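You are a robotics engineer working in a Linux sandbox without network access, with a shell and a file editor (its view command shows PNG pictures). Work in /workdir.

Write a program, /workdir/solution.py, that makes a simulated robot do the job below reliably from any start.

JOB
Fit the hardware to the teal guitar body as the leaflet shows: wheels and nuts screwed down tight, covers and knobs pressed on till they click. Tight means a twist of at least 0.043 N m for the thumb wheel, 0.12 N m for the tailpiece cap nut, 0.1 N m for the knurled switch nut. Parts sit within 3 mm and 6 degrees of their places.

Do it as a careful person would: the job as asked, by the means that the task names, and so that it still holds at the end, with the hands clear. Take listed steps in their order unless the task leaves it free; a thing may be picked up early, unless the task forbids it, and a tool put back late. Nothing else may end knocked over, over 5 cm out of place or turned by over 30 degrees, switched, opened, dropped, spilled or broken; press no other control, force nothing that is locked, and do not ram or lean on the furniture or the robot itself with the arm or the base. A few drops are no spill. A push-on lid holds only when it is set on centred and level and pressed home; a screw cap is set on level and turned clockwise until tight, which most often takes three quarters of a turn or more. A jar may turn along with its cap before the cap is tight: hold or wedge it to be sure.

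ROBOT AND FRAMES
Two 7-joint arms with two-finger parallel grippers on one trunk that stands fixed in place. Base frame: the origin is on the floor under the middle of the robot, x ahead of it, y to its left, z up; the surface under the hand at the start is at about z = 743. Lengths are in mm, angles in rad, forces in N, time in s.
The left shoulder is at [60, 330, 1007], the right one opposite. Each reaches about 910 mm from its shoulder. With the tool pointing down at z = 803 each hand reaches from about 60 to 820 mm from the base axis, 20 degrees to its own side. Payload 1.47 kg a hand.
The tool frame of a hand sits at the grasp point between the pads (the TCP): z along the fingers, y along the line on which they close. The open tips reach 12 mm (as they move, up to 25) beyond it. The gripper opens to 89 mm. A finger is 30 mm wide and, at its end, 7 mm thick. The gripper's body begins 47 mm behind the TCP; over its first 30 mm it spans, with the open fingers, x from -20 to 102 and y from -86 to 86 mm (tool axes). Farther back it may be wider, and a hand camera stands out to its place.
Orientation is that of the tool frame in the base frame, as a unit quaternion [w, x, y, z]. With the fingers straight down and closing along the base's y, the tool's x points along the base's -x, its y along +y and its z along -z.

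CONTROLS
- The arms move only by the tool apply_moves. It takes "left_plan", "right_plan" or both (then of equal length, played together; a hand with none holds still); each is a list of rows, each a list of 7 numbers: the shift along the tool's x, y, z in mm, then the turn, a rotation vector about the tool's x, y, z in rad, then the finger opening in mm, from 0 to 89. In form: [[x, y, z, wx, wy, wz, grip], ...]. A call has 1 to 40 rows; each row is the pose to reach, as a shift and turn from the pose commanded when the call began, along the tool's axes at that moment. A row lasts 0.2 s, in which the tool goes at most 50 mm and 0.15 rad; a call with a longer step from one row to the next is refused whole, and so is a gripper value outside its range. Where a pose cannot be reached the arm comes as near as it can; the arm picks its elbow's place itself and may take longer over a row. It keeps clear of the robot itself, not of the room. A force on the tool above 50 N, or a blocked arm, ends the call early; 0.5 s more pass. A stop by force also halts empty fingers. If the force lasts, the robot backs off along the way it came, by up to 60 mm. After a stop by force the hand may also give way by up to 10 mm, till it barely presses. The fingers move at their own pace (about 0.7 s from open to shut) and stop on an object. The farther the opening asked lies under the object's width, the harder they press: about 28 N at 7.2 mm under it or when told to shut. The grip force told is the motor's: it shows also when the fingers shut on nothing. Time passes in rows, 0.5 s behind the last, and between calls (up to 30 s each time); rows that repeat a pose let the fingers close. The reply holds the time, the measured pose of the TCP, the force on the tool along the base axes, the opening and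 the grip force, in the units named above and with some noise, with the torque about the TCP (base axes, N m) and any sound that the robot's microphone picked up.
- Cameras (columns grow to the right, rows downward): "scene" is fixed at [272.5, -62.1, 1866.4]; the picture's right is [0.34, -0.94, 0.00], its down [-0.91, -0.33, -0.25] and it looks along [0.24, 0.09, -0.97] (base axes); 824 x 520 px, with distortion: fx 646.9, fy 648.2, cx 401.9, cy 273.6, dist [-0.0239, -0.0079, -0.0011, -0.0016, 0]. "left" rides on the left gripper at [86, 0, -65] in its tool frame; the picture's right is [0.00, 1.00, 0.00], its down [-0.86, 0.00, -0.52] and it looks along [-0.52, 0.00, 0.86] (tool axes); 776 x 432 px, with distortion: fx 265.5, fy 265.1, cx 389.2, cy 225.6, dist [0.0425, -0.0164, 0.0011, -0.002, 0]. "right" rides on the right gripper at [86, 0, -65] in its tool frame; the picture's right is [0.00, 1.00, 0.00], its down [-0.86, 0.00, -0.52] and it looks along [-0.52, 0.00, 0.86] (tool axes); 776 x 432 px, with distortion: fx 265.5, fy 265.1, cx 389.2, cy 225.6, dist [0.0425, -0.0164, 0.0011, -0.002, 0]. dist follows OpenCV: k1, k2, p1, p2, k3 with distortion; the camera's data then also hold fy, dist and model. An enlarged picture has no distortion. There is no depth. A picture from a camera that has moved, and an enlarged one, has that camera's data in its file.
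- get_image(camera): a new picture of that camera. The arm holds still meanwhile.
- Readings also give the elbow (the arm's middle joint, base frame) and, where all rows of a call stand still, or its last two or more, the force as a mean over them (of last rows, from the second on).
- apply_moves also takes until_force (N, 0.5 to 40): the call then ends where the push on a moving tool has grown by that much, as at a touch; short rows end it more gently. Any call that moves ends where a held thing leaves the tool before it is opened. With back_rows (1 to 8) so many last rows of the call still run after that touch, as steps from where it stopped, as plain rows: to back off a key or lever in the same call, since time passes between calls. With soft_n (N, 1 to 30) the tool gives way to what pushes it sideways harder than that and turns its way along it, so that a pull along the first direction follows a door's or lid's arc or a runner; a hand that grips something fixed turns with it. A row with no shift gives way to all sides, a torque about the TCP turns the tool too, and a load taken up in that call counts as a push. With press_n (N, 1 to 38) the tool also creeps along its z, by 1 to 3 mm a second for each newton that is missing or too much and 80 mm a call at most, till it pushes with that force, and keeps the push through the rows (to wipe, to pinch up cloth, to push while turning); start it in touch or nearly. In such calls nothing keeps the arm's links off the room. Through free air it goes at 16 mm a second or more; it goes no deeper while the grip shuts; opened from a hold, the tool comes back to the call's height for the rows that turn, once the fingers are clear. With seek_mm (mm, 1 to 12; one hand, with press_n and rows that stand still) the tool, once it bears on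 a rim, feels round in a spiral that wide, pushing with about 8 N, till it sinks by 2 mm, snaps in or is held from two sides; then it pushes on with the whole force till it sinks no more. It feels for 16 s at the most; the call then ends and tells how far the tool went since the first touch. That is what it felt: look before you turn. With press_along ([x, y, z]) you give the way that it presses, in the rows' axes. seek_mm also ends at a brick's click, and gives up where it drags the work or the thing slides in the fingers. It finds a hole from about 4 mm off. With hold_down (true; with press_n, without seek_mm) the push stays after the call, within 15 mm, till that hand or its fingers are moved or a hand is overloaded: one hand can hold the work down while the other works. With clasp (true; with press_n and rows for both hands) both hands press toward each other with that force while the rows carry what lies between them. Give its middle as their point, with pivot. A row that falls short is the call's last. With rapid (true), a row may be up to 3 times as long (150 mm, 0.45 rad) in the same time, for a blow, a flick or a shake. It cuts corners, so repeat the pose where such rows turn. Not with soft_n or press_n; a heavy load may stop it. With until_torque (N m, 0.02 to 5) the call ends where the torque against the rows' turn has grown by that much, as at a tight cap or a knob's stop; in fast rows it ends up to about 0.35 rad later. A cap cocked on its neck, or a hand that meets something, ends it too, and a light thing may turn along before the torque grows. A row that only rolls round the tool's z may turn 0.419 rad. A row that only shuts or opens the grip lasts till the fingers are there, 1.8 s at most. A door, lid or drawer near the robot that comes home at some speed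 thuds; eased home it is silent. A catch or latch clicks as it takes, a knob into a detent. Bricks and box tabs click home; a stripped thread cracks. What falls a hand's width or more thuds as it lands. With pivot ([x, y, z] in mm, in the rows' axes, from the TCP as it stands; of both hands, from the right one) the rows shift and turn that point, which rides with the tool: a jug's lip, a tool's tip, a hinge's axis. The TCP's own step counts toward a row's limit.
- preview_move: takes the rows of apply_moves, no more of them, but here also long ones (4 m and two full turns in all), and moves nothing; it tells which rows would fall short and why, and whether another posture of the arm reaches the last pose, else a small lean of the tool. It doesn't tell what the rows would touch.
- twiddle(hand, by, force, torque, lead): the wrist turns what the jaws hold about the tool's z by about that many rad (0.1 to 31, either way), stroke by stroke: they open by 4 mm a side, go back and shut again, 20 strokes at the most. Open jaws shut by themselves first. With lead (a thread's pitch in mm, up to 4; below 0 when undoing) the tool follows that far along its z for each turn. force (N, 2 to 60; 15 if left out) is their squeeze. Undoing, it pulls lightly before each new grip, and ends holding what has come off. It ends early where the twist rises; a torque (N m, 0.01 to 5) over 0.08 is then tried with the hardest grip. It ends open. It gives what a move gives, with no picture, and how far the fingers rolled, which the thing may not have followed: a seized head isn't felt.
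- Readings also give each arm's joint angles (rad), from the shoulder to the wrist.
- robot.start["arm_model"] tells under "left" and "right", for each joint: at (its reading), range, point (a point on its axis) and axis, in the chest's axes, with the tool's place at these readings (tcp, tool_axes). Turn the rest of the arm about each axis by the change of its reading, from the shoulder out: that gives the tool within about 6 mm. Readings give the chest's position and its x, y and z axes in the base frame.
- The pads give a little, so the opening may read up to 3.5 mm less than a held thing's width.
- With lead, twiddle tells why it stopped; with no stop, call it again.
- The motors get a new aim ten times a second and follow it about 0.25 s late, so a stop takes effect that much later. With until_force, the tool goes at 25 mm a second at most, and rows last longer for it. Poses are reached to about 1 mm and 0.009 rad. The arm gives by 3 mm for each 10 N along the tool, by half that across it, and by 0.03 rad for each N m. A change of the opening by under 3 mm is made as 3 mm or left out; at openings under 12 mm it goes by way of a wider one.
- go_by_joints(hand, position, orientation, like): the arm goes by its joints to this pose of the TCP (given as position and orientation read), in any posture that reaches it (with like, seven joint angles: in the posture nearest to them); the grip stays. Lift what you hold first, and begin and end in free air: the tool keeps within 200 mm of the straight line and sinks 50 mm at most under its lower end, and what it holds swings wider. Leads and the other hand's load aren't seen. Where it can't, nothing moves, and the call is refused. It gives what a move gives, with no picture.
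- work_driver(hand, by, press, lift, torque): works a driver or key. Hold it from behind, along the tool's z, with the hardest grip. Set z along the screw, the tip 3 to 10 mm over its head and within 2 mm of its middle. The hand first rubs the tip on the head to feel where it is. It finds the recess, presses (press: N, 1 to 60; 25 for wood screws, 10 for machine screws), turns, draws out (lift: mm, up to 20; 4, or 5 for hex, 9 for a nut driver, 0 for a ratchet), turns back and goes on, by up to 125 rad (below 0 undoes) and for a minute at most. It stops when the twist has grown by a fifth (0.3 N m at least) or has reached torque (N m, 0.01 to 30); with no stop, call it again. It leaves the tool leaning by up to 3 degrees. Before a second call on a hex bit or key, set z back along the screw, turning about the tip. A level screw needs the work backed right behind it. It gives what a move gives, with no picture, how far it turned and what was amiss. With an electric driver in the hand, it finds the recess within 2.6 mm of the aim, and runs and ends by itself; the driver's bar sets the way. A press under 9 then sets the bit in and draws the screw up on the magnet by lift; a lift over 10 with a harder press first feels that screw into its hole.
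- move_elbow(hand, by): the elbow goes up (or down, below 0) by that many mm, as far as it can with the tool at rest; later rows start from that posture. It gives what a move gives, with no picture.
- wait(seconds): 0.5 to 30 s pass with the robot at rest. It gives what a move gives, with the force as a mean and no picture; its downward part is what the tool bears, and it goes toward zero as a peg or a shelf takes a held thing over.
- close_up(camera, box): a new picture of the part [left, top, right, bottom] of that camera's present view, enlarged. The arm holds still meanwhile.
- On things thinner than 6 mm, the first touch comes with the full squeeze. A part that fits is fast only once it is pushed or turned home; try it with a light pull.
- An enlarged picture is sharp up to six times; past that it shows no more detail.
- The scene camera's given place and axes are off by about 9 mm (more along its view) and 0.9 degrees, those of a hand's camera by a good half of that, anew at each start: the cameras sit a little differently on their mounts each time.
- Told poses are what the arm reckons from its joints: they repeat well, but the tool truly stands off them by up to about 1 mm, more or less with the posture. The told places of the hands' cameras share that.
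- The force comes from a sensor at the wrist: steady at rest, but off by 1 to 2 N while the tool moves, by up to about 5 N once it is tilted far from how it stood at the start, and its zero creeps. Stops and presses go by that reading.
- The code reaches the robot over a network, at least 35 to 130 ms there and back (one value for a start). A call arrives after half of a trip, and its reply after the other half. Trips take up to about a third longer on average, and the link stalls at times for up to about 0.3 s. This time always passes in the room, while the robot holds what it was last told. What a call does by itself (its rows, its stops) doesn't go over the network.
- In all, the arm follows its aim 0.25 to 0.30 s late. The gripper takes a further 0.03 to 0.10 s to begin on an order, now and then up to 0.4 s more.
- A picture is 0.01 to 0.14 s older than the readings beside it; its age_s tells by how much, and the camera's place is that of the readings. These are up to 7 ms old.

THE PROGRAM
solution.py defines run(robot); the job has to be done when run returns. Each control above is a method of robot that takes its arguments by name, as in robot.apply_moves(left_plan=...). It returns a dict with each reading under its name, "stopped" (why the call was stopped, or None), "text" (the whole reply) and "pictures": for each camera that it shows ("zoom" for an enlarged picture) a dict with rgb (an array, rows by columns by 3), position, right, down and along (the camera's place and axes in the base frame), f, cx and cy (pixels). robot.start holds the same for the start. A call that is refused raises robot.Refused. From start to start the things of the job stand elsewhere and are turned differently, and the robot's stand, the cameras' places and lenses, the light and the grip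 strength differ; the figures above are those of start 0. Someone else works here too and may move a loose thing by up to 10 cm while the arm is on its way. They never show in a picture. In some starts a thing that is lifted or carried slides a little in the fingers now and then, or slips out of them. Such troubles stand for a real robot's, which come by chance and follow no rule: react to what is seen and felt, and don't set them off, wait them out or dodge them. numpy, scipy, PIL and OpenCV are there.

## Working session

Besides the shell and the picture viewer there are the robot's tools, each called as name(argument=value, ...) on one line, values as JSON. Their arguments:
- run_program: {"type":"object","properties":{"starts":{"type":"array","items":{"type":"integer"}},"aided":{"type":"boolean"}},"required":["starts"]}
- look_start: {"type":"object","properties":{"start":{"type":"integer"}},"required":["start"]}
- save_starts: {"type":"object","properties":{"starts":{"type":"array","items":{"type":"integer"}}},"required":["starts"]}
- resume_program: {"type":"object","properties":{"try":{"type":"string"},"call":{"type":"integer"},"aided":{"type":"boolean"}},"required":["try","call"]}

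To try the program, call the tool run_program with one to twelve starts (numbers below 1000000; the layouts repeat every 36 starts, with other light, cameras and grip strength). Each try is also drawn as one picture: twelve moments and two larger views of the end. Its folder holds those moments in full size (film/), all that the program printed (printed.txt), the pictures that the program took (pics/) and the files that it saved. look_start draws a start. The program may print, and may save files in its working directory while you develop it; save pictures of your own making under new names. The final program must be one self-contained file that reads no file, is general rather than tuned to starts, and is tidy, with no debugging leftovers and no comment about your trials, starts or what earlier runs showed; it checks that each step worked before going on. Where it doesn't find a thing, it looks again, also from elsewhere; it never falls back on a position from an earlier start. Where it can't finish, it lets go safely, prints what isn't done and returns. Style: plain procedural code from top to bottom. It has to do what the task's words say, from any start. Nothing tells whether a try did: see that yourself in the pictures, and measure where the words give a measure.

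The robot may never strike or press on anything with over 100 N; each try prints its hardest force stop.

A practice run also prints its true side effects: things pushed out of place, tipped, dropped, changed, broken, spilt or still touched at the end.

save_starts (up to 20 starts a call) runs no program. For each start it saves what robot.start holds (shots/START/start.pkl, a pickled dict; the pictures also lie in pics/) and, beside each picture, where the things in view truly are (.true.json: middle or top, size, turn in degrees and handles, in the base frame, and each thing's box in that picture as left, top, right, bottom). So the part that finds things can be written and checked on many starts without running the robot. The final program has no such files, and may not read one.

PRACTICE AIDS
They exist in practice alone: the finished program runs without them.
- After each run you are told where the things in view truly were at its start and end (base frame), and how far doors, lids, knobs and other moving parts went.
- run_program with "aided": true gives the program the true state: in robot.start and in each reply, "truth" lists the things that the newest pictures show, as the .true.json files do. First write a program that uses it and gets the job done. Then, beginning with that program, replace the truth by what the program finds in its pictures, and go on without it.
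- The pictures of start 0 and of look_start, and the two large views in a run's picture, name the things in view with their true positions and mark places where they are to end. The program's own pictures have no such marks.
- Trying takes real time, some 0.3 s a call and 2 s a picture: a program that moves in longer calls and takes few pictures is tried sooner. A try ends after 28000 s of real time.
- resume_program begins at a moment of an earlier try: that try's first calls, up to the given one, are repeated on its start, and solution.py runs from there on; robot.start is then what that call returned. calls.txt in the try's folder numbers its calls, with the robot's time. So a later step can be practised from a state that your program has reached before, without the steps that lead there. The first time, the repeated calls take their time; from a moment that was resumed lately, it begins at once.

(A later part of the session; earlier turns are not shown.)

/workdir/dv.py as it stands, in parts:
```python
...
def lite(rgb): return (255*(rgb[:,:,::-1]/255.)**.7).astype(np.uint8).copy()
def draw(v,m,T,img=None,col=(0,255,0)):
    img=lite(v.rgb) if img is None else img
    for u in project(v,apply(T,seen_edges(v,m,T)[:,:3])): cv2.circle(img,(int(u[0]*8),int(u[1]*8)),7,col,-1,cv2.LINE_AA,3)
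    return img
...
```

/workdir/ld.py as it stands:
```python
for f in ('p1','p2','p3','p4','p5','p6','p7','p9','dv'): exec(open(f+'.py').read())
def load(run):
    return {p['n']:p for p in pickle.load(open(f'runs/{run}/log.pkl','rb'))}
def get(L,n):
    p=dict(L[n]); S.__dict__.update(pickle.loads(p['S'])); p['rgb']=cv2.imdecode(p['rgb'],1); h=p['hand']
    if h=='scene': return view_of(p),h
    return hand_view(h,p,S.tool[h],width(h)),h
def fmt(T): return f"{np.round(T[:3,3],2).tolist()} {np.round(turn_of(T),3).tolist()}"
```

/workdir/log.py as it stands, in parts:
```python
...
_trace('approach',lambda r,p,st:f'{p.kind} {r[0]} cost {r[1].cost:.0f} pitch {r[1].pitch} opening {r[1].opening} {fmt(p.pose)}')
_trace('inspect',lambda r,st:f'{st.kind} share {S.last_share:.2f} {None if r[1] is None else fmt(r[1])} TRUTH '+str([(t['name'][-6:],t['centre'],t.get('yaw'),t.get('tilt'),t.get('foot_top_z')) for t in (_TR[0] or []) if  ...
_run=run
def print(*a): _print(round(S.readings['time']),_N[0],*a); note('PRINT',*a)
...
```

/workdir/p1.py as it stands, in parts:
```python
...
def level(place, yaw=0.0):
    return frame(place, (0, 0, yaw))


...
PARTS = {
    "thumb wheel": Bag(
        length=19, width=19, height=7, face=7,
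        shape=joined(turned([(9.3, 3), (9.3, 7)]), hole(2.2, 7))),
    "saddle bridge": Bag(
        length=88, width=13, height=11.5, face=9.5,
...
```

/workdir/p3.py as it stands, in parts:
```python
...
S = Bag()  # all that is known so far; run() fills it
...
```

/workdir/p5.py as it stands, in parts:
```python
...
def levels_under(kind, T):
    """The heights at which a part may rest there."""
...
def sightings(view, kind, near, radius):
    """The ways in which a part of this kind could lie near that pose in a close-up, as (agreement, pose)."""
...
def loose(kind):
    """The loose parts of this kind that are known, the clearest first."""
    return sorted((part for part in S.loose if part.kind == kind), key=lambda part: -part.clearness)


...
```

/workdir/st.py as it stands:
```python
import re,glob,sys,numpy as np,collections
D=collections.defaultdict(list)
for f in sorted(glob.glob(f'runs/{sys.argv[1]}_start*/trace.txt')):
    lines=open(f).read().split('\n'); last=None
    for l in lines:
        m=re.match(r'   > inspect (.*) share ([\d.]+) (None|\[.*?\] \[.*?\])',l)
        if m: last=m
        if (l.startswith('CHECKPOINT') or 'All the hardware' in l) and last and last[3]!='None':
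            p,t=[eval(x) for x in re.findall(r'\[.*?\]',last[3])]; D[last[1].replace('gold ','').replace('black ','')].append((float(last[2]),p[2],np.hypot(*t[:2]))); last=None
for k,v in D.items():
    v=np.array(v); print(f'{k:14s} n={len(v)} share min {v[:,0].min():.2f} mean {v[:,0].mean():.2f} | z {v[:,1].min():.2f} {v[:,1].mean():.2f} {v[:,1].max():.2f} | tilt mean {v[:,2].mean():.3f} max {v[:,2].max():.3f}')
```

View /workdir/tmp/a.png

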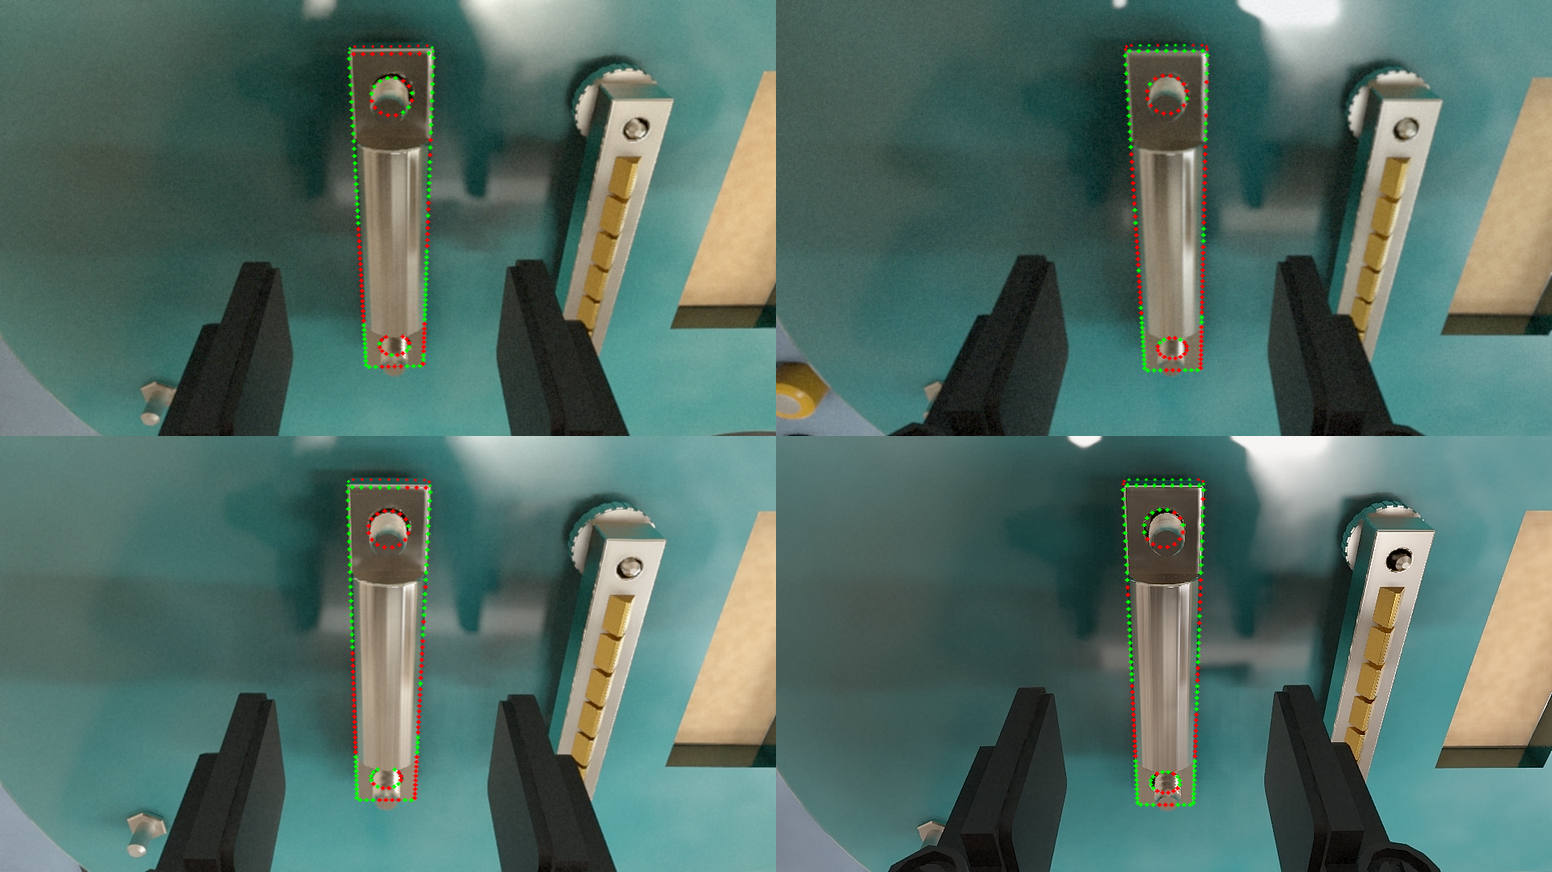

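```bash
cd /workdir && cat > t14.py <<'E'
exec(open('ld.py').read())
ims=[]
for run in ('027_start0','027_start3','027_start9'):
    L=load(run)
    for n,p in L.items():
        if p['tag'].startswith('look<inspect'):
            v,h=get(L,n)
            if len(S.fitted)==4 and run!='027_start0' and len(ims)<4: ims.append(lite(v.rgb)); print(run,n); break
    for n,p in L.items():
        if p['tag'].startswith('look<see_again'):
            v,h=get(L,n)
            if len(S.fitted)==3 and run!='027_start9': last=draw(v,PARTS['tailpiece'].shape,loose('tailpiece')[0].pose) if 0 else lite(v.rgb); ims.append(last); print(run,n); break
cv2.imwrite('tmp/a.png',np.vstack([np.hstack(ims[i:i+2]) for i in range(0,len(ims),2)]))
E
python3 t14.py
```

```text
027_start0 381
027_start3 315
027_start3 264
027_start9 303
```

View /workdir/tmp/a.png

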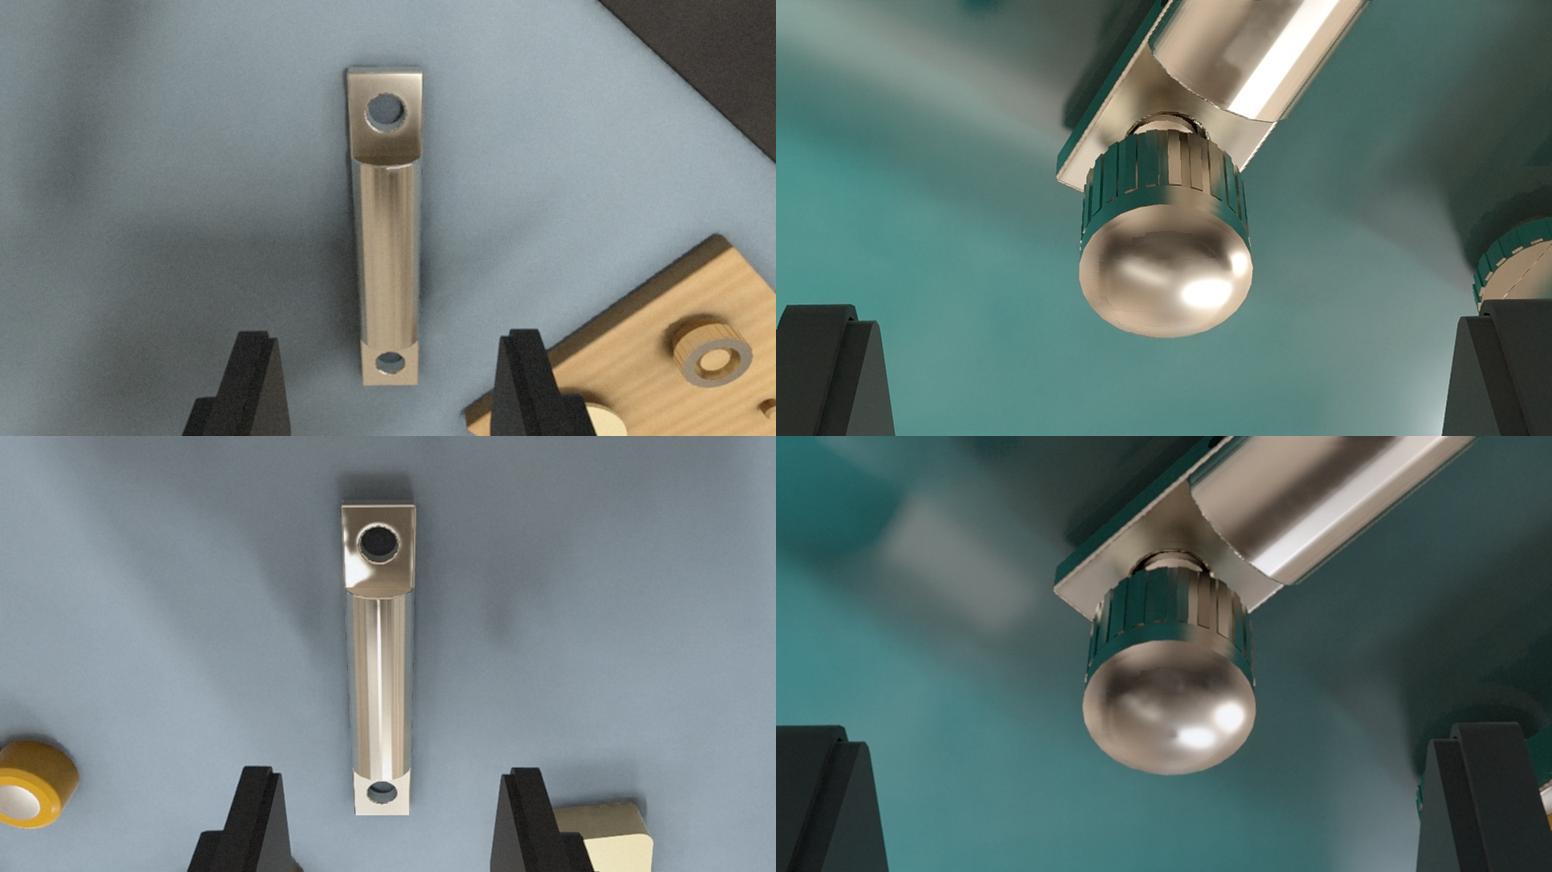

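```bash
cd /workdir && ./tr 027_start5 208 224 160; echo; ./tr 027_start9 573 590 160; echo; ./tr 027_start8 298 372 160 | head -48
```

```text
208 359.1 r lower [390.1,225.5,766.5] F [0.2,0.3,0.1] w 32.8 
209 360.2 r pause [390.0,225.4,766.2] F [0.4,0.2,0.0] w 18.8 
210 361.2 r pause [390.0,225.4,766.2] F [0.3,0.3,0.0] w 18.8 
211 362.7 r rise [390.1,225.3,786.9] F [0.3,0.7,-0.4] w 18.8 
212 365.7 r travel [576.2,-16.9,843.9] F [0.3,0.6,-1.2] w 10.0 r12 the held thing left the tool; the commanded pose is now the measured one
PRINT the right hand was stopped on its way: r12 the held thing left the tool; the commanded pose is now the measured one
213 366.7 r pause [576.6,-17.4,843.9] F [0.3,0.4,-0.5] w 10.0 
PRINT the thumb wheel has slipped out of the fingers
214 368.3 r travel [576.6,-17.8,842.0] F [0.3,0.3,-0.1] w 48.8 
   > see_body True [539.66,-70.07,785.2] [0.002,-0.002,-0.003]
   > inspect thumb wheel share 0.17 None TRUTH []
217 370.7 r travel [576.6,-17.3,960.0] F [0.5,0.6,-0.7] w 88.8 

573 1337.4 l lower [582.0,383.1,767.8] F [-0.1,-0.2,-0.4] w 39.3 
574 1338.8 l pause [582.0,383.1,767.7] F [-0.1,-0.3,-0.4] w 24.8 
575 1339.8 l pause [582.0,383.1,767.7] F [-0.2,-0.3,-0.5] w 24.8 
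576 1341.2 l rise [582.0,382.8,788.7] F [-0.3,-0.2,-0.5] w 24.8 
577 1342.5 l travel [579.6,379.5,839.4] F [-0.1,-0.5,-0.1] w 17.2 r4 the held thing left the tool; the commanded pose is now the measured one
PRINT the left hand was stopped on its way: r4 the held thing left the tool; the commanded pose is now the measured one
578 1343.4 l pause [579.7,379.5,839.5] F [-0.1,-0.3,-0.4] w 17.2 
PRINT the gold knob has slipped out of the fingers
579 1346.1 l travel [382.2,128.0,842.0] F [-0.2,0.0,-0.3] w 55.2 
   > see_body True [490.05,-19.11,784.09] [0.003,-0.0,0.0]
   > inspect gold knob share 0.04 None TRUTH []
582 1349.2 l travel [373.3,405.4,818.6] F [-0.3,-0.1,-0.6] w 49.1 
   > approach gold knob left cost 1 pitch 0 opening 39 [373.8,405.32,739.19] [0.001,0.0,-0.0]
   > see_again gold knob change 1.90 clear 1.00 [375.22,404.17,739.57] [0.0,-0.0,0.0]
584 1350.9 l settle_on [375.1,404.5,782.9] F [-0.1,-0.2,-0.1] w 39.3 
   > see_again gold knob change 0.33 clear 1.00 [375.39,404.3,739.79] [-0.0,0.0,-0.0]
586 1351.9 l settle_on [375.2,404.5,780.9] F [-0.2,0.1,-0.4] w 39.3 
587 1353.9 l lower [375.6,404.0,767.9] F [-0.4,0.0,-0.5] w 39.3 
588 1355.5 l pause [375.4,404.0,769.0] F [-0.1,0.0,-0.4] w 24.8 
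589 1356.7 l pause [375.4,404.0,769.0] F [-0.1,0.0,-0.4] w 24.8 
590 1358.0 l rise [375.2,403.7,788.5] F [-0.1,-0.2,-0.4] w 24.8 

298 552.2 r lower [371.8,271.0,767.7] F [0.4,-0.1,-0.2] w 30.8 
299 553.4 r pause [371.9,271.0,767.8] F [0.4,0.0,-0.3] w 16.8 
300 554.4 r pause [371.9,271.0,767.8] F [0.5,0.1,-0.2] w 16.8 
301 555.7 r rise [371.6,270.9,788.7] F [0.4,0.0,-1.0] w 16.8 
302 557.5 r travel [382.1,231.8,840.5] F [0.2,0.0,-0.4] w 8.0 r5 the held thing left the tool; the commanded pose is now the measured one
PRINT the right hand was stopped on its way: r5 the held thing left the tool; the commanded pose is now the measured one
303 558.5 r pause [382.2,232.0,840.4] F [0.3,-0.2,-0.6] w 8.0 
PRINT the cap nut has slipped out of the fingers
304 560.8 r travel [447.7,-15.3,853.7] F [0.2,-0.1,-0.7] w 46.8 
   > see_body True [489.07,-120.04,784.76] [-0.001,-0.002,0.001]
   > inspect cap nut share 0.17 None TRUTH []
307 564.6 r travel [430.1,-330.9,1268.3] F [0.3,0.0,-0.4] w 46.8 
308 568.0 l travel [395.8,370.4,818.7] F [0.1,0.1,0.1] w 40.4 
   > approach cap nut left cost 0 pitch 0 opening 30.9 [396.02,370.53,739.13] [0.0,-0.0,-0.0]
   > see_again cap nut change 1.79 clear 1.00 [396.23,372.0,740.05] [-0.0,0.001,-0.0]
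310 569.5 l settle_on [396.1,371.9,784.1] F [0.1,0.2,0.5] w 30.4 
   > see_again cap nut change 0.17 clear 1.00 [396.31,371.97,740.18] [-0.0,0.001,-0.0]
312 570.6 l settle_on [396.6,372.2,782.3] F [0.1,0.1,0.6] w 30.4 
313 572.6 l lower [396.7,372.0,769.4] F [0.1,0.1,0.2] w 30.4 
314 573.8 l pause [396.6,372.0,769.3] F [0.0,-0.1,0.5] w 16.8 
315 574.7 l pause [396.6,372.0,769.4] F [0.0,-0.2,0.5] w 16.8 
316 576.1 l rise [396.4,371.7,789.1] F [0.0,0.0,-0.4] w 16.8 
317 579.5 l travel [450.5,-15.5,844.2] F [0.1,-0.3,0.3] w 9.2 r15 the held thing left the tool; the commanded pose is now the measured one
PRINT the left hand was stopped on its way: r15 the held thing left the tool; the commanded pose is now the measured one
318 580.5 l pause [450.5,-15.5,844.3] F [0.2,0.0,0.1] w 9.2 
PRINT the cap nut has slipped out of the fingers
319 584.4 l travel [429.8,330.3,1270.0] F [-0.1,-0.1,0.5] w 9.2 
320 587.8 r travel [450.1,-15.6,854.9] F [0.4,-0.2,-0.5] w 46.8 
   > see_body True [489.31,-120.06,784.59] [-0.001,-0.001,0.002]
   > inspect cap nut share 0.17 None TRUTH [('ap nut',[448.0,3.0,792.0],-116.0,0,[785.0,800.0])]
323 589.9 r travel [450.3,-15.5,960.2] F [0.8,-1.4,-0.4] w 88.8 
PRINT no hand can get at the cap nut
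345 600.7 r travel [447.6,-14.8,853.8] F [0.6,0.0,-0.6] w 47.2 
   > see_body True [488.9,-119.96,784.47] [-0.001,-0.001,-0.001]
   > inspect cap nut share 0.16 None TRUTH [('ap nut',[448.0,3.0,792.0],-116.0,0,[785.0,800.0])]
348 603.8 r travel [290.9,190.1,819.6] F [0.3,-0.2,-0.6] w 41.2 
   > approach cap nut right cost 6 pitch 0 opening 30.9 [290.71,189.53,739.27] [0.0,0.0,0.0]
   > see_again cap nut change 0.49 clear 0.78 [290.83,189.06,739.36] [0.0,-0.0,-0.0]
350 605.5 r settle_on [290.4,189.0,783.0] F [0.6,0.0,-0.4] w 31.2 
   > see_again cap nut change 0.51 clear 0.78 [290.42,189.3,739.44] [-0.0,-0.001,0.0]
352 606.5 r settle_on [290.4,189.1,781.2] F [0.4,-0.1,-0.4] w 31.2 
353 608.5 r lower [290.2,189.3,768.3] F [0.5,-0.1,-0.5] w 31.2 
354 609.5 r pause [290.2,189.2,768.2] F [0.4,-0.1,-0.5] w 16.8 
355 610.5 r pause [290.2,189.2,768.2] F [0.5,-0.2,-0.3] w 16.8 
356 611.9 r rise [290.1,188.9,787.9] F [0.2,-0.3,-1.0] w 16.8 
357 615.1 r travel [448.3,-15.1,842.5] F [0.2,-0.1,-0.7] w 16.8 
   > see_body True [488.96,-120.05,784.49] [-0.001,-0.001,0.001]
   > aim share 0.92 hand [-0.13,-0.0,28.64] [0.001,0.019,0.0] body [488.92,-120.35,784.5] [-0.001,-0.001,0.001] part-on-body [-40.54,105.19,29.51] [0.023,0.012,
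```

```bash
cd /workdir && cat > t14.py <<'E'
exec(open('ld.py').read())
ims=[]
for a in sys.argv[1:]:
    run,ns=a.split(':'); L=load(run)
    for n in map(int,ns.split(',')):
        v,h=get(L,n); ims.append(lite(v.rgb)); cv2.putText(ims[-1],f'{run} {n}',(5,20),0,.6,(0,255,255),1)
        for t in L[n]['truth'] or []:
            if t['tilt']>3: print(run,n,t['name'],t['centre'],t['yaw'],t['tilt'],t['foot_top_z'])
if len(ims)%2: ims.append(0*ims[0])
cv2.imwrite('tmp/a.png',np.vstack([np.hstack(ims[i:i+2]) for i in range(0,len(ims),2)]))
E
grep -h -E "approach (thumb|gold)" runs/027_start5/trace.txt runs/027_start9/trace.txt | cut -c1-120; ./tr 027_start5 217 250 160 | grep -v "^[0-9]" ; python3 t14.py 027_start8:322,349,351,359
```

```text
   > approach thumb wheel right cost 1 pitch 0 opening 32.6 [378.82, 267.63, 739.86] [-0.0, 0.0, -0.0]
   > approach thumb wheel right cost 0 pitch 0 opening 32.6 [389.37, 226.17, 739.86] [0.0, 0.0, -0.0]
   > approach thumb wheel right cost 3 pitch 0 opening 32.6 [532.99, 19.17, 785.3] [0.0, 0.0, 0.0]
   > approach gold knob left cost 0 pitch 0 opening 39 [429.25, 285.22, 739.78] [0.0, 0.0, -0.0]
   > approach gold knob left cost 1 pitch 0 opening 39 [374.26, 344.94, 739.85] [0.0, 0.0, -0.0]
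   > approach thumb wheel left cost 3 pitch 0 opening 32.6 [697.77, 97.15, 739.2] [0.0, -0.0, -0.0]
   > approach thumb wheel right cost 1 pitch 0 opening 32.6 [323.16, 272.08, 739.2] [0.0, 0.0, 0.0]
   > approach gold knob left cost 0 pitch 0 opening 39 [581.73, 383.43, 739.18] [0.001, 0.0, 0.0]
   > approach gold knob left cost 1 pitch 0 opening 39 [373.8, 405.32, 739.19] [0.001, 0.0, -0.0]
   > approach gold knob left cost 0 pitch 0 opening 39 [651.82, 418.33, 739.07] [0.001, -0.0, 0.0]
   > approach thumb wheel right cost 3 pitch 0 opening 32.6 [532.99,19.17,785.3] [0.0,0.0,0.0]
   > see_again thumb wheel change 0.21 clear 0.91 [533.19,19.14,785.35] [0.0,0.0,0.0]
   > see_again thumb wheel change 0.15 clear 0.98 [533.25,19.01,785.38] [0.0,0.0,-0.0]
   > see_body True [539.89,-70.18,785.3] [0.001,-0.002,-0.004]
027_start8 322 tailpiece cap nut [293.0, 189.0, 747.0] 122.0 180 [740.0, 755.0]
027_start8 349 tailpiece cap nut [293.0, 189.0, 747.0] 122.0 180 [740.0, 755.0]
027_start8 351 tailpiece cap nut [293.0, 189.0, 747.0] 122.0 180 [740.0, 755.0]
027_start8 359 tailpiece cap nut [450.0, -15.0, 822.0] -178.0 180 [814.0, 829.0]
```

View /workdir/tmp/a.png

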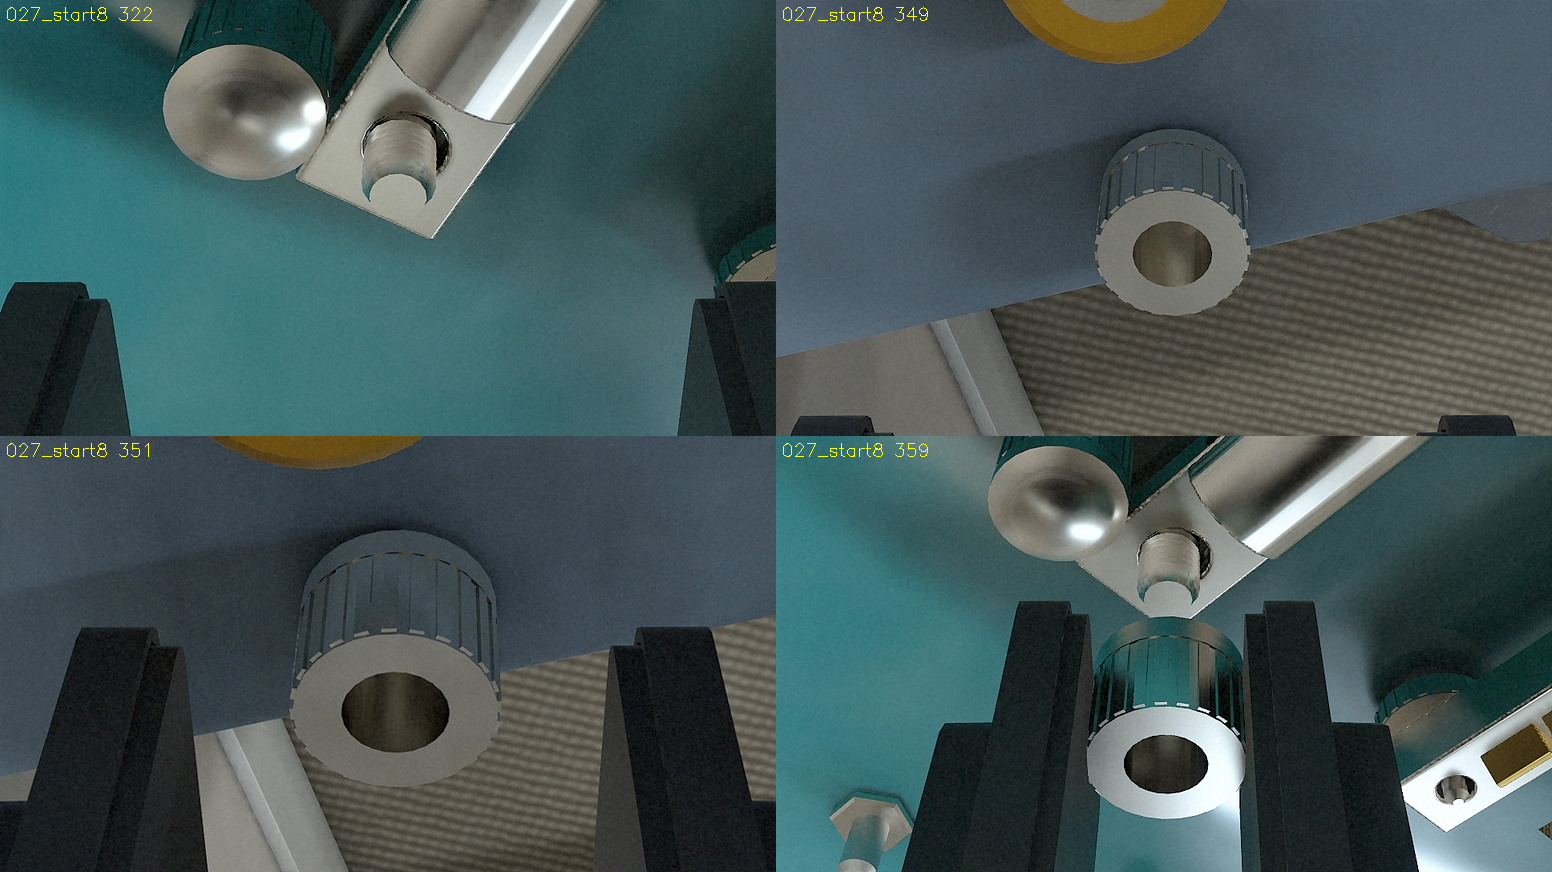

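```bash
cd /workdir
./tr 027_start11 436 575 150 | grep -v -E "settle_on|pause| rise " | cut -c1-230 | awk '!/lower/ || NR<22' | sed -E 's/ body \[[^]]*\] \[[^]]*\]//' | head -60
```

```text
   > see_again pickup change 0.51 clear 1.00 [311.08,-380.77,740.0] [0.005,-0.0,2.943]
440 1233.7 r lower [311.5,-380.6,778.8] F [-0.6,-0.1,0.1] w 43.2 
444 1241.2 r travel [439.7,-120.3,838.5] F [-0.6,-0.2,-1.1] w 28.8 
   > see_body False [439.6,-120.6,784.93] [0.004,-0.002,-0.002]
446 1244.0 r travel [559.5,-60.7,1030.0] F [-1.0,0.0,-1.6] w 28.8 
448 1247.2 r travel [439.4,-120.3,838.4] F [-1.4,0.3,-1.1] w 28.8 
   > see_body False [439.6,-120.6,784.93] [0.004,-0.002,-0.002]
   > aim share 0.85 hand [-0.2,0.18,39.05] [-0.0,-0.005,0.004] part-on-body [0.14,1.6,14.42] [0.011,-
   > aim share 0.85 hand [-0.32,0.19,39.15] [-0.0,-0.005,0.004] part-on-body [-0.43,1.11,3.78] [0.0,
454 1251.4 r lower [439.1,-121.7,823.5] F [-0.8,0.2,-0.1] w 28.8 r3 TOUCH
455 1252.7 r lower [438.7,-121.6,823.4] F [-1.2,-0.2,0.7] w 28.8 r3 TOUCH
456 1254.0 r lower [439.3,-121.5,823.4] F [-1.3,0.0,0.4] w 28.8 r3 TOUCH
   > ease_down False [0.42,0.68,-0.72] [0.006,-0.004,-3.138]
   > aim share 0.87 hand [-0.33,0.21,39.18] [-0.0,-0.006,0.004] part-on-body [0.66,0.35,3.72] [0.003
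463 1261.7 r lower [438.9,-121.8,823.5] F [-1.1,0.3,0.0] w 28.8 r4 TOUCH
464 1262.8 r lower [439.5,-121.8,823.8] F [-1.5,0.0,0.7] w 28.8 r3 TOUCH
465 1264.2 r lower [438.2,-122.1,823.6] F [-0.9,-0.4,0.7] w 28.8 r3 TOUCH
   > ease_down False [-0.07,0.09,-0.58] [0.006,0.002,-3.139]
   > aim share 0.87 hand [-0.34,0.21,39.2] [-0.001,-0.006,0.003] part-on-body [0.27,0.27,3.81] [0.0
473 1273.1 r lower [440.0,-121.4,823.8] F [-1.2,-0.3,0.1] w 28.8 r4 TOUCH
474 1274.4 r lower [439.3,-122.1,823.5] F [-1.4,0.5,0.6] w 28.8 r3 TOUCH
   > ease_down False [1.79,0.29,-0.7] [0.0,0.005,3.141]
   > aim share 0.87 hand [-0.36,0.21,39.21] [-0.001,-0.006,0.003] part-on-body [0.7,-0.2,4.18] [0.0,
   > ease_down False [0.11,0.41,-0.52] [0.004,-0.004,3.141]
   > aim share 0.86 hand [-0.37,0.21,39.22] [-0.001,-0.006,0.003] part-on-body [0.83,0.11,4.08] [0.0
   > ease_down False [0.75,0.59,-0.92] [-0.006,0.005,3.139]
   > aim share 0.87 hand [-0.36,0.22,39.21] [-0.001,-0.006,0.003] part-on-body [0.41,0.34,4.08] [-0.
500 1303.1 r ease_down [438.1,-122.0,823.4] F [-1.0,1.5,-0.5] w 28.8 
   > ease_down False [0.38,0.6,-0.92] [0.006,-0.006,-3.14]
   > aim share 0.86 hand [-0.35,0.22,39.21] [-0.001,-0.005,0.003] part-on-body [-0.24,0.23,3.99] [0.
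   > ease_down False [2.18,0.55,-0.62] [0.01,0.004,-3.14]
   > aim share 0.85 hand [-0.35,0.22,39.21] [-0.002,-0.005,0.003] part-on-body [0.44,0.18,3.5] [-0.
   > ease_down False [-1.13,0.38,-1.39] [0.004,-0.0,-3.14]
PRINT the pickup does not go on
524 1330.2 r travel [437.9,-122.7,837.8] F [-1.1,-0.2,-1.6] w 28.8 
   > see_body False [439.6,-120.6,784.93] [0.004,-0.002,-0.002]
526 1333.1 r travel [560.2,-59.5,1029.1] F [-0.7,-0.4,-1.5] w 28.8 
528 1336.3 r travel [440.0,-120.8,838.3] F [-0.9,-0.4,-1.7] w 28.8 
   > see_body True [437.98,-122.13,784.87] [0.005,-0.002,-0.009]
   > aim share 0.83 hand [-0.32,0.21,39.21] [-0.002,-0.005,0.003] part-on-body [2.23,1.4,14.19] [0.
   > aim share 0.86 hand [-0.33,0.23,39.24] [-0.002,-0.005,0.003] part-on-body [0.33,0.06,4.24] [0.
   > ease_down False [-0.39,0.38,-1.16] [-0.001,0.0,3.135]
   > aim share 0.85 hand [-0.36,0.22,39.26] [-0.002,-0.005,0.003] part-on-body [0.66,0.45,4.36] [-0.
   > ease_down False [-0.95,0.01,-1.24] [-0.001,0.004,3.141]
   > aim share 0.86 hand [-0.36,0.22,39.27] [-0.002,-0.005,0.003] part-on-body [0.12,-0.62,3.74] [-
   > ease_down False [1.16,0.61,-0.77] [-0.007,-0.005,3.141]
   > aim share 0.86 hand [-0.36,0.23,39.26] [-0.002,-0.005,0.003] part-on-body [0.49,0.36,4.04] [-0
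   > ease_down True [-1.19,-0.01,-9.55] [0.018,0.007,3.139]
565 1376.7 r travel [437.3,-122.7,835.4] F [-1.0,-0.1,0.0] w 64.4 
   > see_body False [439.6,-120.6,784.93] [0.004,-0.002,-0.002]
567 1379.4 r travel [560.1,-59.6,1029.7] F [-1.1,-0.2,-0.1] w 64.4 
569 1382.4 r travel [438.9,-121.3,835.5] F [-0.8,0.1,0.0] w 64.4 
   > see_body False [439.6,-120.6,784.93] [0.004,-0.002,-0.002]
   > inspect pickup share 0.79 [-0.02,-0.04,-6.81] [0.06,-0.02,-0.005] TRUTH [('pickup',[438.0,-122.0,786.0],90.0,0,[775.0,797.0])]
PRINT the pickup is not home
572 1384.4 r travel [439.9,-121.3,835.6] F [-0.8,-0.1,0.2] w 64.4 
   > see_body False [439.6,-120.6,784.93] [0.004,-0.002,-0.002]
574 1387.0 r travel [560.6,-60.3,1029.4] F [-1.0,-0.2,-0.3] w 64.4 
```

```bash
cd /workdir && grep -E "see_body" runs/027_start11/trace.txt | grep "   >" | head -24 | cut -c1-90; grep -E "twiddle" runs/027_start11/trace.txt | sed -E 's/ hd .* gap -?[0-9]+//' | tail -8 | cut -c1-200; ./tr 027_start11 386 408 200 | grep -E "lower|catch|ease|rise|pause"
```

```text
   > see_body True [439.72, -120.45, 785.28] [-0.0, -0.001, -0.001]
   > see_body True [439.6, -120.57, 785.21] [0.004, -0.002, -0.002]
   > see_body True [439.67, -120.82, 785.01] [0.004, -0.002, -0.003]
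   > see_body True [439.44, -120.65, 784.87] [0.004, -0.003, -0.004]
   > see_body True [439.52, -120.78, 785.05] [0.004, -0.003, -0.004]
   > see_body True [439.59, -120.68, 784.81] [0.004, -0.003, -0.003]
   > see_body True [439.34, -120.09, 785.44] [0.0, -0.001, -0.002]
   > see_body True [439.43, -119.98, 785.22] [0.0, -0.001, -0.001]
   > see_body True [439.75, -120.17, 785.54] [-0.001, -0.001, -0.002]
   > see_body True [439.52, -120.12, 785.42] [-0.0, -0.0, -0.001]
   > see_body True [439.62, -120.26, 785.25] [-0.0, -0.0, -0.001]
   > see_body True [439.36, -120.63, 784.84] [0.004, -0.002, -0.003]
   > see_body True [439.45, -120.7, 784.66] [0.005, -0.002, -0.004]
   > see_body True [439.6, -120.54, 784.93] [0.003, -0.003, -0.004]
   > see_body True [439.53, -120.68, 785.09] [0.004, -0.003, -0.005]
   > see_body True [439.69, -120.62, 784.89] [0.004, -0.003, -0.004]
   > see_body True [439.17, -120.52, 784.56] [0.004, -0.002, -0.005]
   > see_body True [439.14, -120.59, 784.62] [0.004, -0.002, -0.005]
   > see_body True [439.22, -120.34, 784.64] [0.004, -0.002, -0.005]
   > see_body True [439.0, -120.5, 784.72] [0.004, -0.002, -0.005]
   > see_body True [437.18, -121.52, 784.65] [0.004, -0.002, -0.013]
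   > see_body True [436.92, -122.02, 784.58] [0.004, -0.002, -0.015]
   > see_body False [439.6, -120.6, 784.93] [0.004, -0.002, -0.002]
   > see_body False [439.6, -120.6, 784.93] [0.004, -0.002, -0.002]
356 972.7 twiddle r screw [480.7, -15.3, 828.0] F [0.0, 0.3, 0.2] M [-0.05, -0.01, -0.02] w 25.5 fingers rolled: 5.411 | strokes: 4 | stopped: the twist at the wrist rose to the torque asked for
409 1063.9 twiddle r screw [521.5, -214.7, 818.1] F [-0.7, 0.4, -0.3] M [-0.06, -0.11, -0.02] w 28.8 fingers rolled: 6.283 | strokes: 3
411 1089.3 twiddle r screw [520.9, -214.9, 817.7] F [-0.6, 0.1, 0.2] M [-0.03, -0.1, -0.01] w 28.3 fingers rolled: 6.283 | strokes: 3
413 1114.7 twiddle r screw [521.6, -215.0, 818.1] F [-0.8, 0.4, 0.4] M [-0.07, -0.13, -0.03] w 28.3 fingers rolled: 6.283 | strokes: 3
415 1140.6 twiddle r screw [523.0, -215.2, 820.8] F [1.9, 0.6, 2.0] M [0.02, -0.17, -0.05] w 6.9 fingers rolled: 3.491 | strokes: 2 | stopped: the grip shut on nothing
424 1170.0 twiddle r screw [518.3, -217.3, 814.5] F [-0.7, 0.1, 0.0] M [-0.01, -0.14, -0.02] w 29.7 fingers rolled: 6.283 | strokes: 3
426 1195.1 twiddle r screw [518.2, -216.7, 814.0] F [-0.5, -0.1, -0.1] M [0.02, -0.09, 0.0] w 29.7 fingers rolled: 6.283 | strokes: 3
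428 1217.3 twiddle r screw [517.7, -217.5, 813.2] F [-0.6, 0.3, -0.3] M [-0.05, -0.11, 0.0] w 29.2 fingers rolled: 2.129 | strokes: 3 | stopped: the twist at the wrist rose to the torque asked for
388 1016.7 r lower [448.7,191.9,777.8] F [-0.5,0.1,0.4] w 32.9 
389 1018.5 r pause [448.6,191.8,777.7] F [-0.5,0.1,0.2] w 17.9 
390 1019.6 r pause [448.6,191.8,777.7] F [-0.4,0.0,0.1] w 17.9 
391 1021.1 r rise [448.8,191.9,798.5] F [-0.5,0.0,-0.3] w 17.9 
398 1031.2 r lower [520.0,-215.3,817.4] F [-0.4,0.4,0.2] w 17.9 r14 TOUCH
399 1032.4 r lower [520.0,-215.3,817.4] F [-0.4,0.3,0.7] w 17.9 r3 TOUCH
   > ease_down True [82.16,-94.09,8.03] [0.006,0.002,-2.878]
400 1034.2 r catch_thread [520.2,-214.6,817.4] F [-0.2,0.3,0.5] w 17.9 
401 1035.1 r rise [520.2,-214.6,817.4] F [2.1,0.8,-4.3] w 17.9 
   > catch_thread True
402 1036.6 r pause [520.2,-214.6,817.5] F [-0.6,0.0,-0.1] w 27.6 
403 1038.3 r rise [519.9,-215.1,854.3] F [-0.5,-0.3,0.0] w 27.6 
408 1044.3 r lower [520.0,-215.5,818.8] F [-0.7,0.1,0.2] w 26.5 
```

```bash
cd /workdir && ./tr 027_start1 130 290 150 | grep -E "PRINT|approach|see_again|CHECK" | cut -c1-150; ./tr 027_start8 248 275 150 | grep -E "PRINT|approach|see_again|CHECK" | cut -c1-150; python3 - <<'E'
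exec(open('ld.py').read())
L=load('027_start1'); print([(n,p['tag'][5:14]) for n,p in L.items() if 130<n<290])
S.__dict__.update(pickle.load(open('runs/027_start1/state_%d.pkl'%min(int(f[6:-4]) for f in __import__('os').listdir('runs/027_start1') if f.startswith('state')),'rb')))
for p in S.loose: print(p.kind,round(p.clearness,2),fmt(p.pose))
print(fmt(S.board))
E
```

```text
   > approach thumb wheel right cost 1 pitch 0 opening 32.6 [355.2,274.44,739.8] [-0.0,-0.0,0.0]
   > see_again thumb wheel change 0.97 clear 0.97 [354.83,275.32,739.82] [-0.0,-0.0,0.0]
PRINT the thumb wheel is not where it was
PRINT no hand can get at the thumb wheel
   > approach thumb wheel right cost 0 pitch 0 opening 32.6 [383.68,216.12,740.2] [0.0,0.0,0.0]
   > see_again thumb wheel change 1.10 clear 0.94 [384.6,215.66,739.83] [-0.0,0.0,-0.0]
   > see_again thumb wheel change 0.15 clear 0.96 [384.7,215.7,739.94] [0.0,-0.0,0.0]
CHECKPOINT 1 thumb wheel 201
   > approach thumb wheel right cost 17 pitch 0 opening 30.6 [484.7,178.43,748.33] [-0.012,0.036,0.0]
PRINT the thumb wheel is not where it was
   > approach thumb wheel right cost 17 pitch 0 opening 30.6 [484.92,178.55,748.27] [0.022,0.009,-0.0]
PRINT the thumb wheel is not where it was
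   > approach thumb wheel right cost 16 pitch 0 opening 30.6 [484.65,178.55,748.28] [0.015,0.021,0.0]
PRINT the thumb wheel is not where it was
   > approach thumb wheel right cost 17 pitch 0 opening 30.6 [484.74,178.55,748.24] [0.01,0.014,-0.0]
   > see_again thumb wheel change 14.29 clear 0.79 [486.33,172.56,740.12] [-0.068,-0.009,0.0]
PRINT no hand can get at the thumb wheel
CHECKPOINT 3 tailpiece 252
PRINT no hand can get at the tailpiece
   > approach tailpiece left cost 35 pitch -0.15 opening 31.9 [756.31,163.84,739.84] [0.0,0.0,1.987]
   > see_again tailpiece change 0.77 clear 0.88 [756.51,163.67,740.01] [-0.001,0.001,1.978]
   > see_again tailpiece change 0.31 clear 0.95 [756.36,163.73,740.18] [-0.002,0.001,1.976]
[(137, 'see_again'), (139, 'see_again'), (142, 'survey<su'), (165, 'see_again'), (167, 'see_again'), (174, 'see_body<'), (175, 'aim<seat'), (177, 'aim<seat'), (187, 'see_body<'), (188, 'inspect'), (200, 'see_body<'), (201, 'inspect'), (203, 'see_again'), (206, 'survey<su'), (227, 'see_again'), (230, 'survey<su'), (250, 'see_again'), (253, 'survey<su'), (274, 'see_again'), (277, 'survey<su')]
pickup 1.0 [586.35, -388.81, 740.23] [-0.015, -0.007, 1.122]
thumb wheel 0.66 [485.82, 185.6, 739.88] [0.001, -0.0, -0.0]
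cap nut 1.0 [297.14, -111.4, 739.78] [0.0, 0.0, -0.0]
gold knob 0.98 [326.32, 196.59, 739.75] [0.0, -0.0, 0.0]
cover 0.8 [719.24, -368.3, 740.08] [-0.002, 0.002, 1.717]
pickup 0.65 [331.34, -381.9, 739.8] [-0.0, 0.0, 2.206]
black knob 0.86 [683.71, 61.48, 739.76] [0.0, -0.0, -0.0]
cover 1.0 [693.48, 270.36, 739.6] [0.0, 0.002, 2.953]
tailpiece 0.56 [578.38, 224.75, 739.63] [-0.001, 0.001, 1.487]
saddle bridge 0.61 [384.2, 364.5, 739.55] [-0.001, 0.002, 1.735]
black knob 0.81 [302.21, 248.84, 739.7] [-0.0, -0.0, -0.0]
switch ring 1.0 [513.94, 254.62, 754.83] [-0.004, 0.001, 0.0]
gold knob 0.95 [586.18, 328.0, 739.73] [-0.0, -0.0, 0.0]
switch nut 0.91 [520.83, 205.27, 752.84] [0.002, 0.005, 0.0]
thumb wheel 0.97 [355.2, 274.44, 739.8] [-0.0, -0.0, 0.0]
cap nut 1.0 [504.92, 315.32, 739.74] [0.0, -0.0, -0.0]
[479.49, 227.7, 740.22] [-0.0, 0.0, 0.144]
```

```bash
cd /workdir && python3 t14.py 027_start1:203,274 && ./tr 027_start1 274 300 150 | grep -E "PRINT|approach|see_again|CHECK" | cut -c1-150; python3 - <<'E'
exec(open('/workdir/ld.py').read())
L=load('027_start1')
for n in (203,274):
    v,h=get(L,n); near=level((485,178.5,748))
    print(n,levels_under('thumb wheel',near),[(round(s,2),fmt(T)) for s,T in sightings(v,'thumb wheel',near,14)])
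    print([t for t in L[n]['truth'] if 'wheel' in t['name']])
E
```

```text
   > see_again thumb wheel change 14.29 clear 0.79 [486.33,172.56,740.12] [-0.068,-0.009,0.0]
PRINT no hand can get at the thumb wheel
   > approach thumb wheel right cost 18 pitch 0 opening 30.6 [485.13,178.5,748.22] [0.012,0.009,-0.0]
   > see_again thumb wheel change 2.72 clear 0.82 [486.05,178.22,747.88] [-0.018,-0.007,-0.0]
   > see_again thumb wheel change 1.60 clear 0.94 [485.75,177.67,747.83] [-0.001,0.002,0.0]
203 [739.7871704101562, 747.7871704101562] [(0.55, '[486.53, 172.55, 740.08] [-0.057, -0.008, 0.0]')]
[{'name': 'thumb wheel', 'centre': [453.0, -67.0, 789.0], 'size': [19.0, 19.0, 7.0], 'yaw': 153.0, 'tilt': 0, 'foot_top_z': [785.0, 792.0]}, {'name': 'thumb wheel', 'centre': [485.0, 179.0, 751.0], 'size': [19.0, 19.0, 7.0], 'yaw': -24.0, 'tilt': 0, 'foot_top_z': [748.0, 755.0]}]
274 [739.7871704101562, 747.7871704101562] [(0.51, '[486.32, 172.55, 740.13] [-0.069, -0.005, -0.0]')]
[{'name': 'thumb wheel', 'centre': [453.0, -67.0, 789.0], 'size': [19.0, 19.0, 7.0], 'yaw': 153.0, 'tilt': 0, 'foot_top_z': [785.0, 792.0]}, {'name': 'thumb wheel', 'centre': [485.0, 179.0, 751.0], 'size': [19.0, 19.0, 7.0], 'yaw': -24.0, 'tilt': 0, 'foot_top_z': [748.0, 755.0]}]
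```

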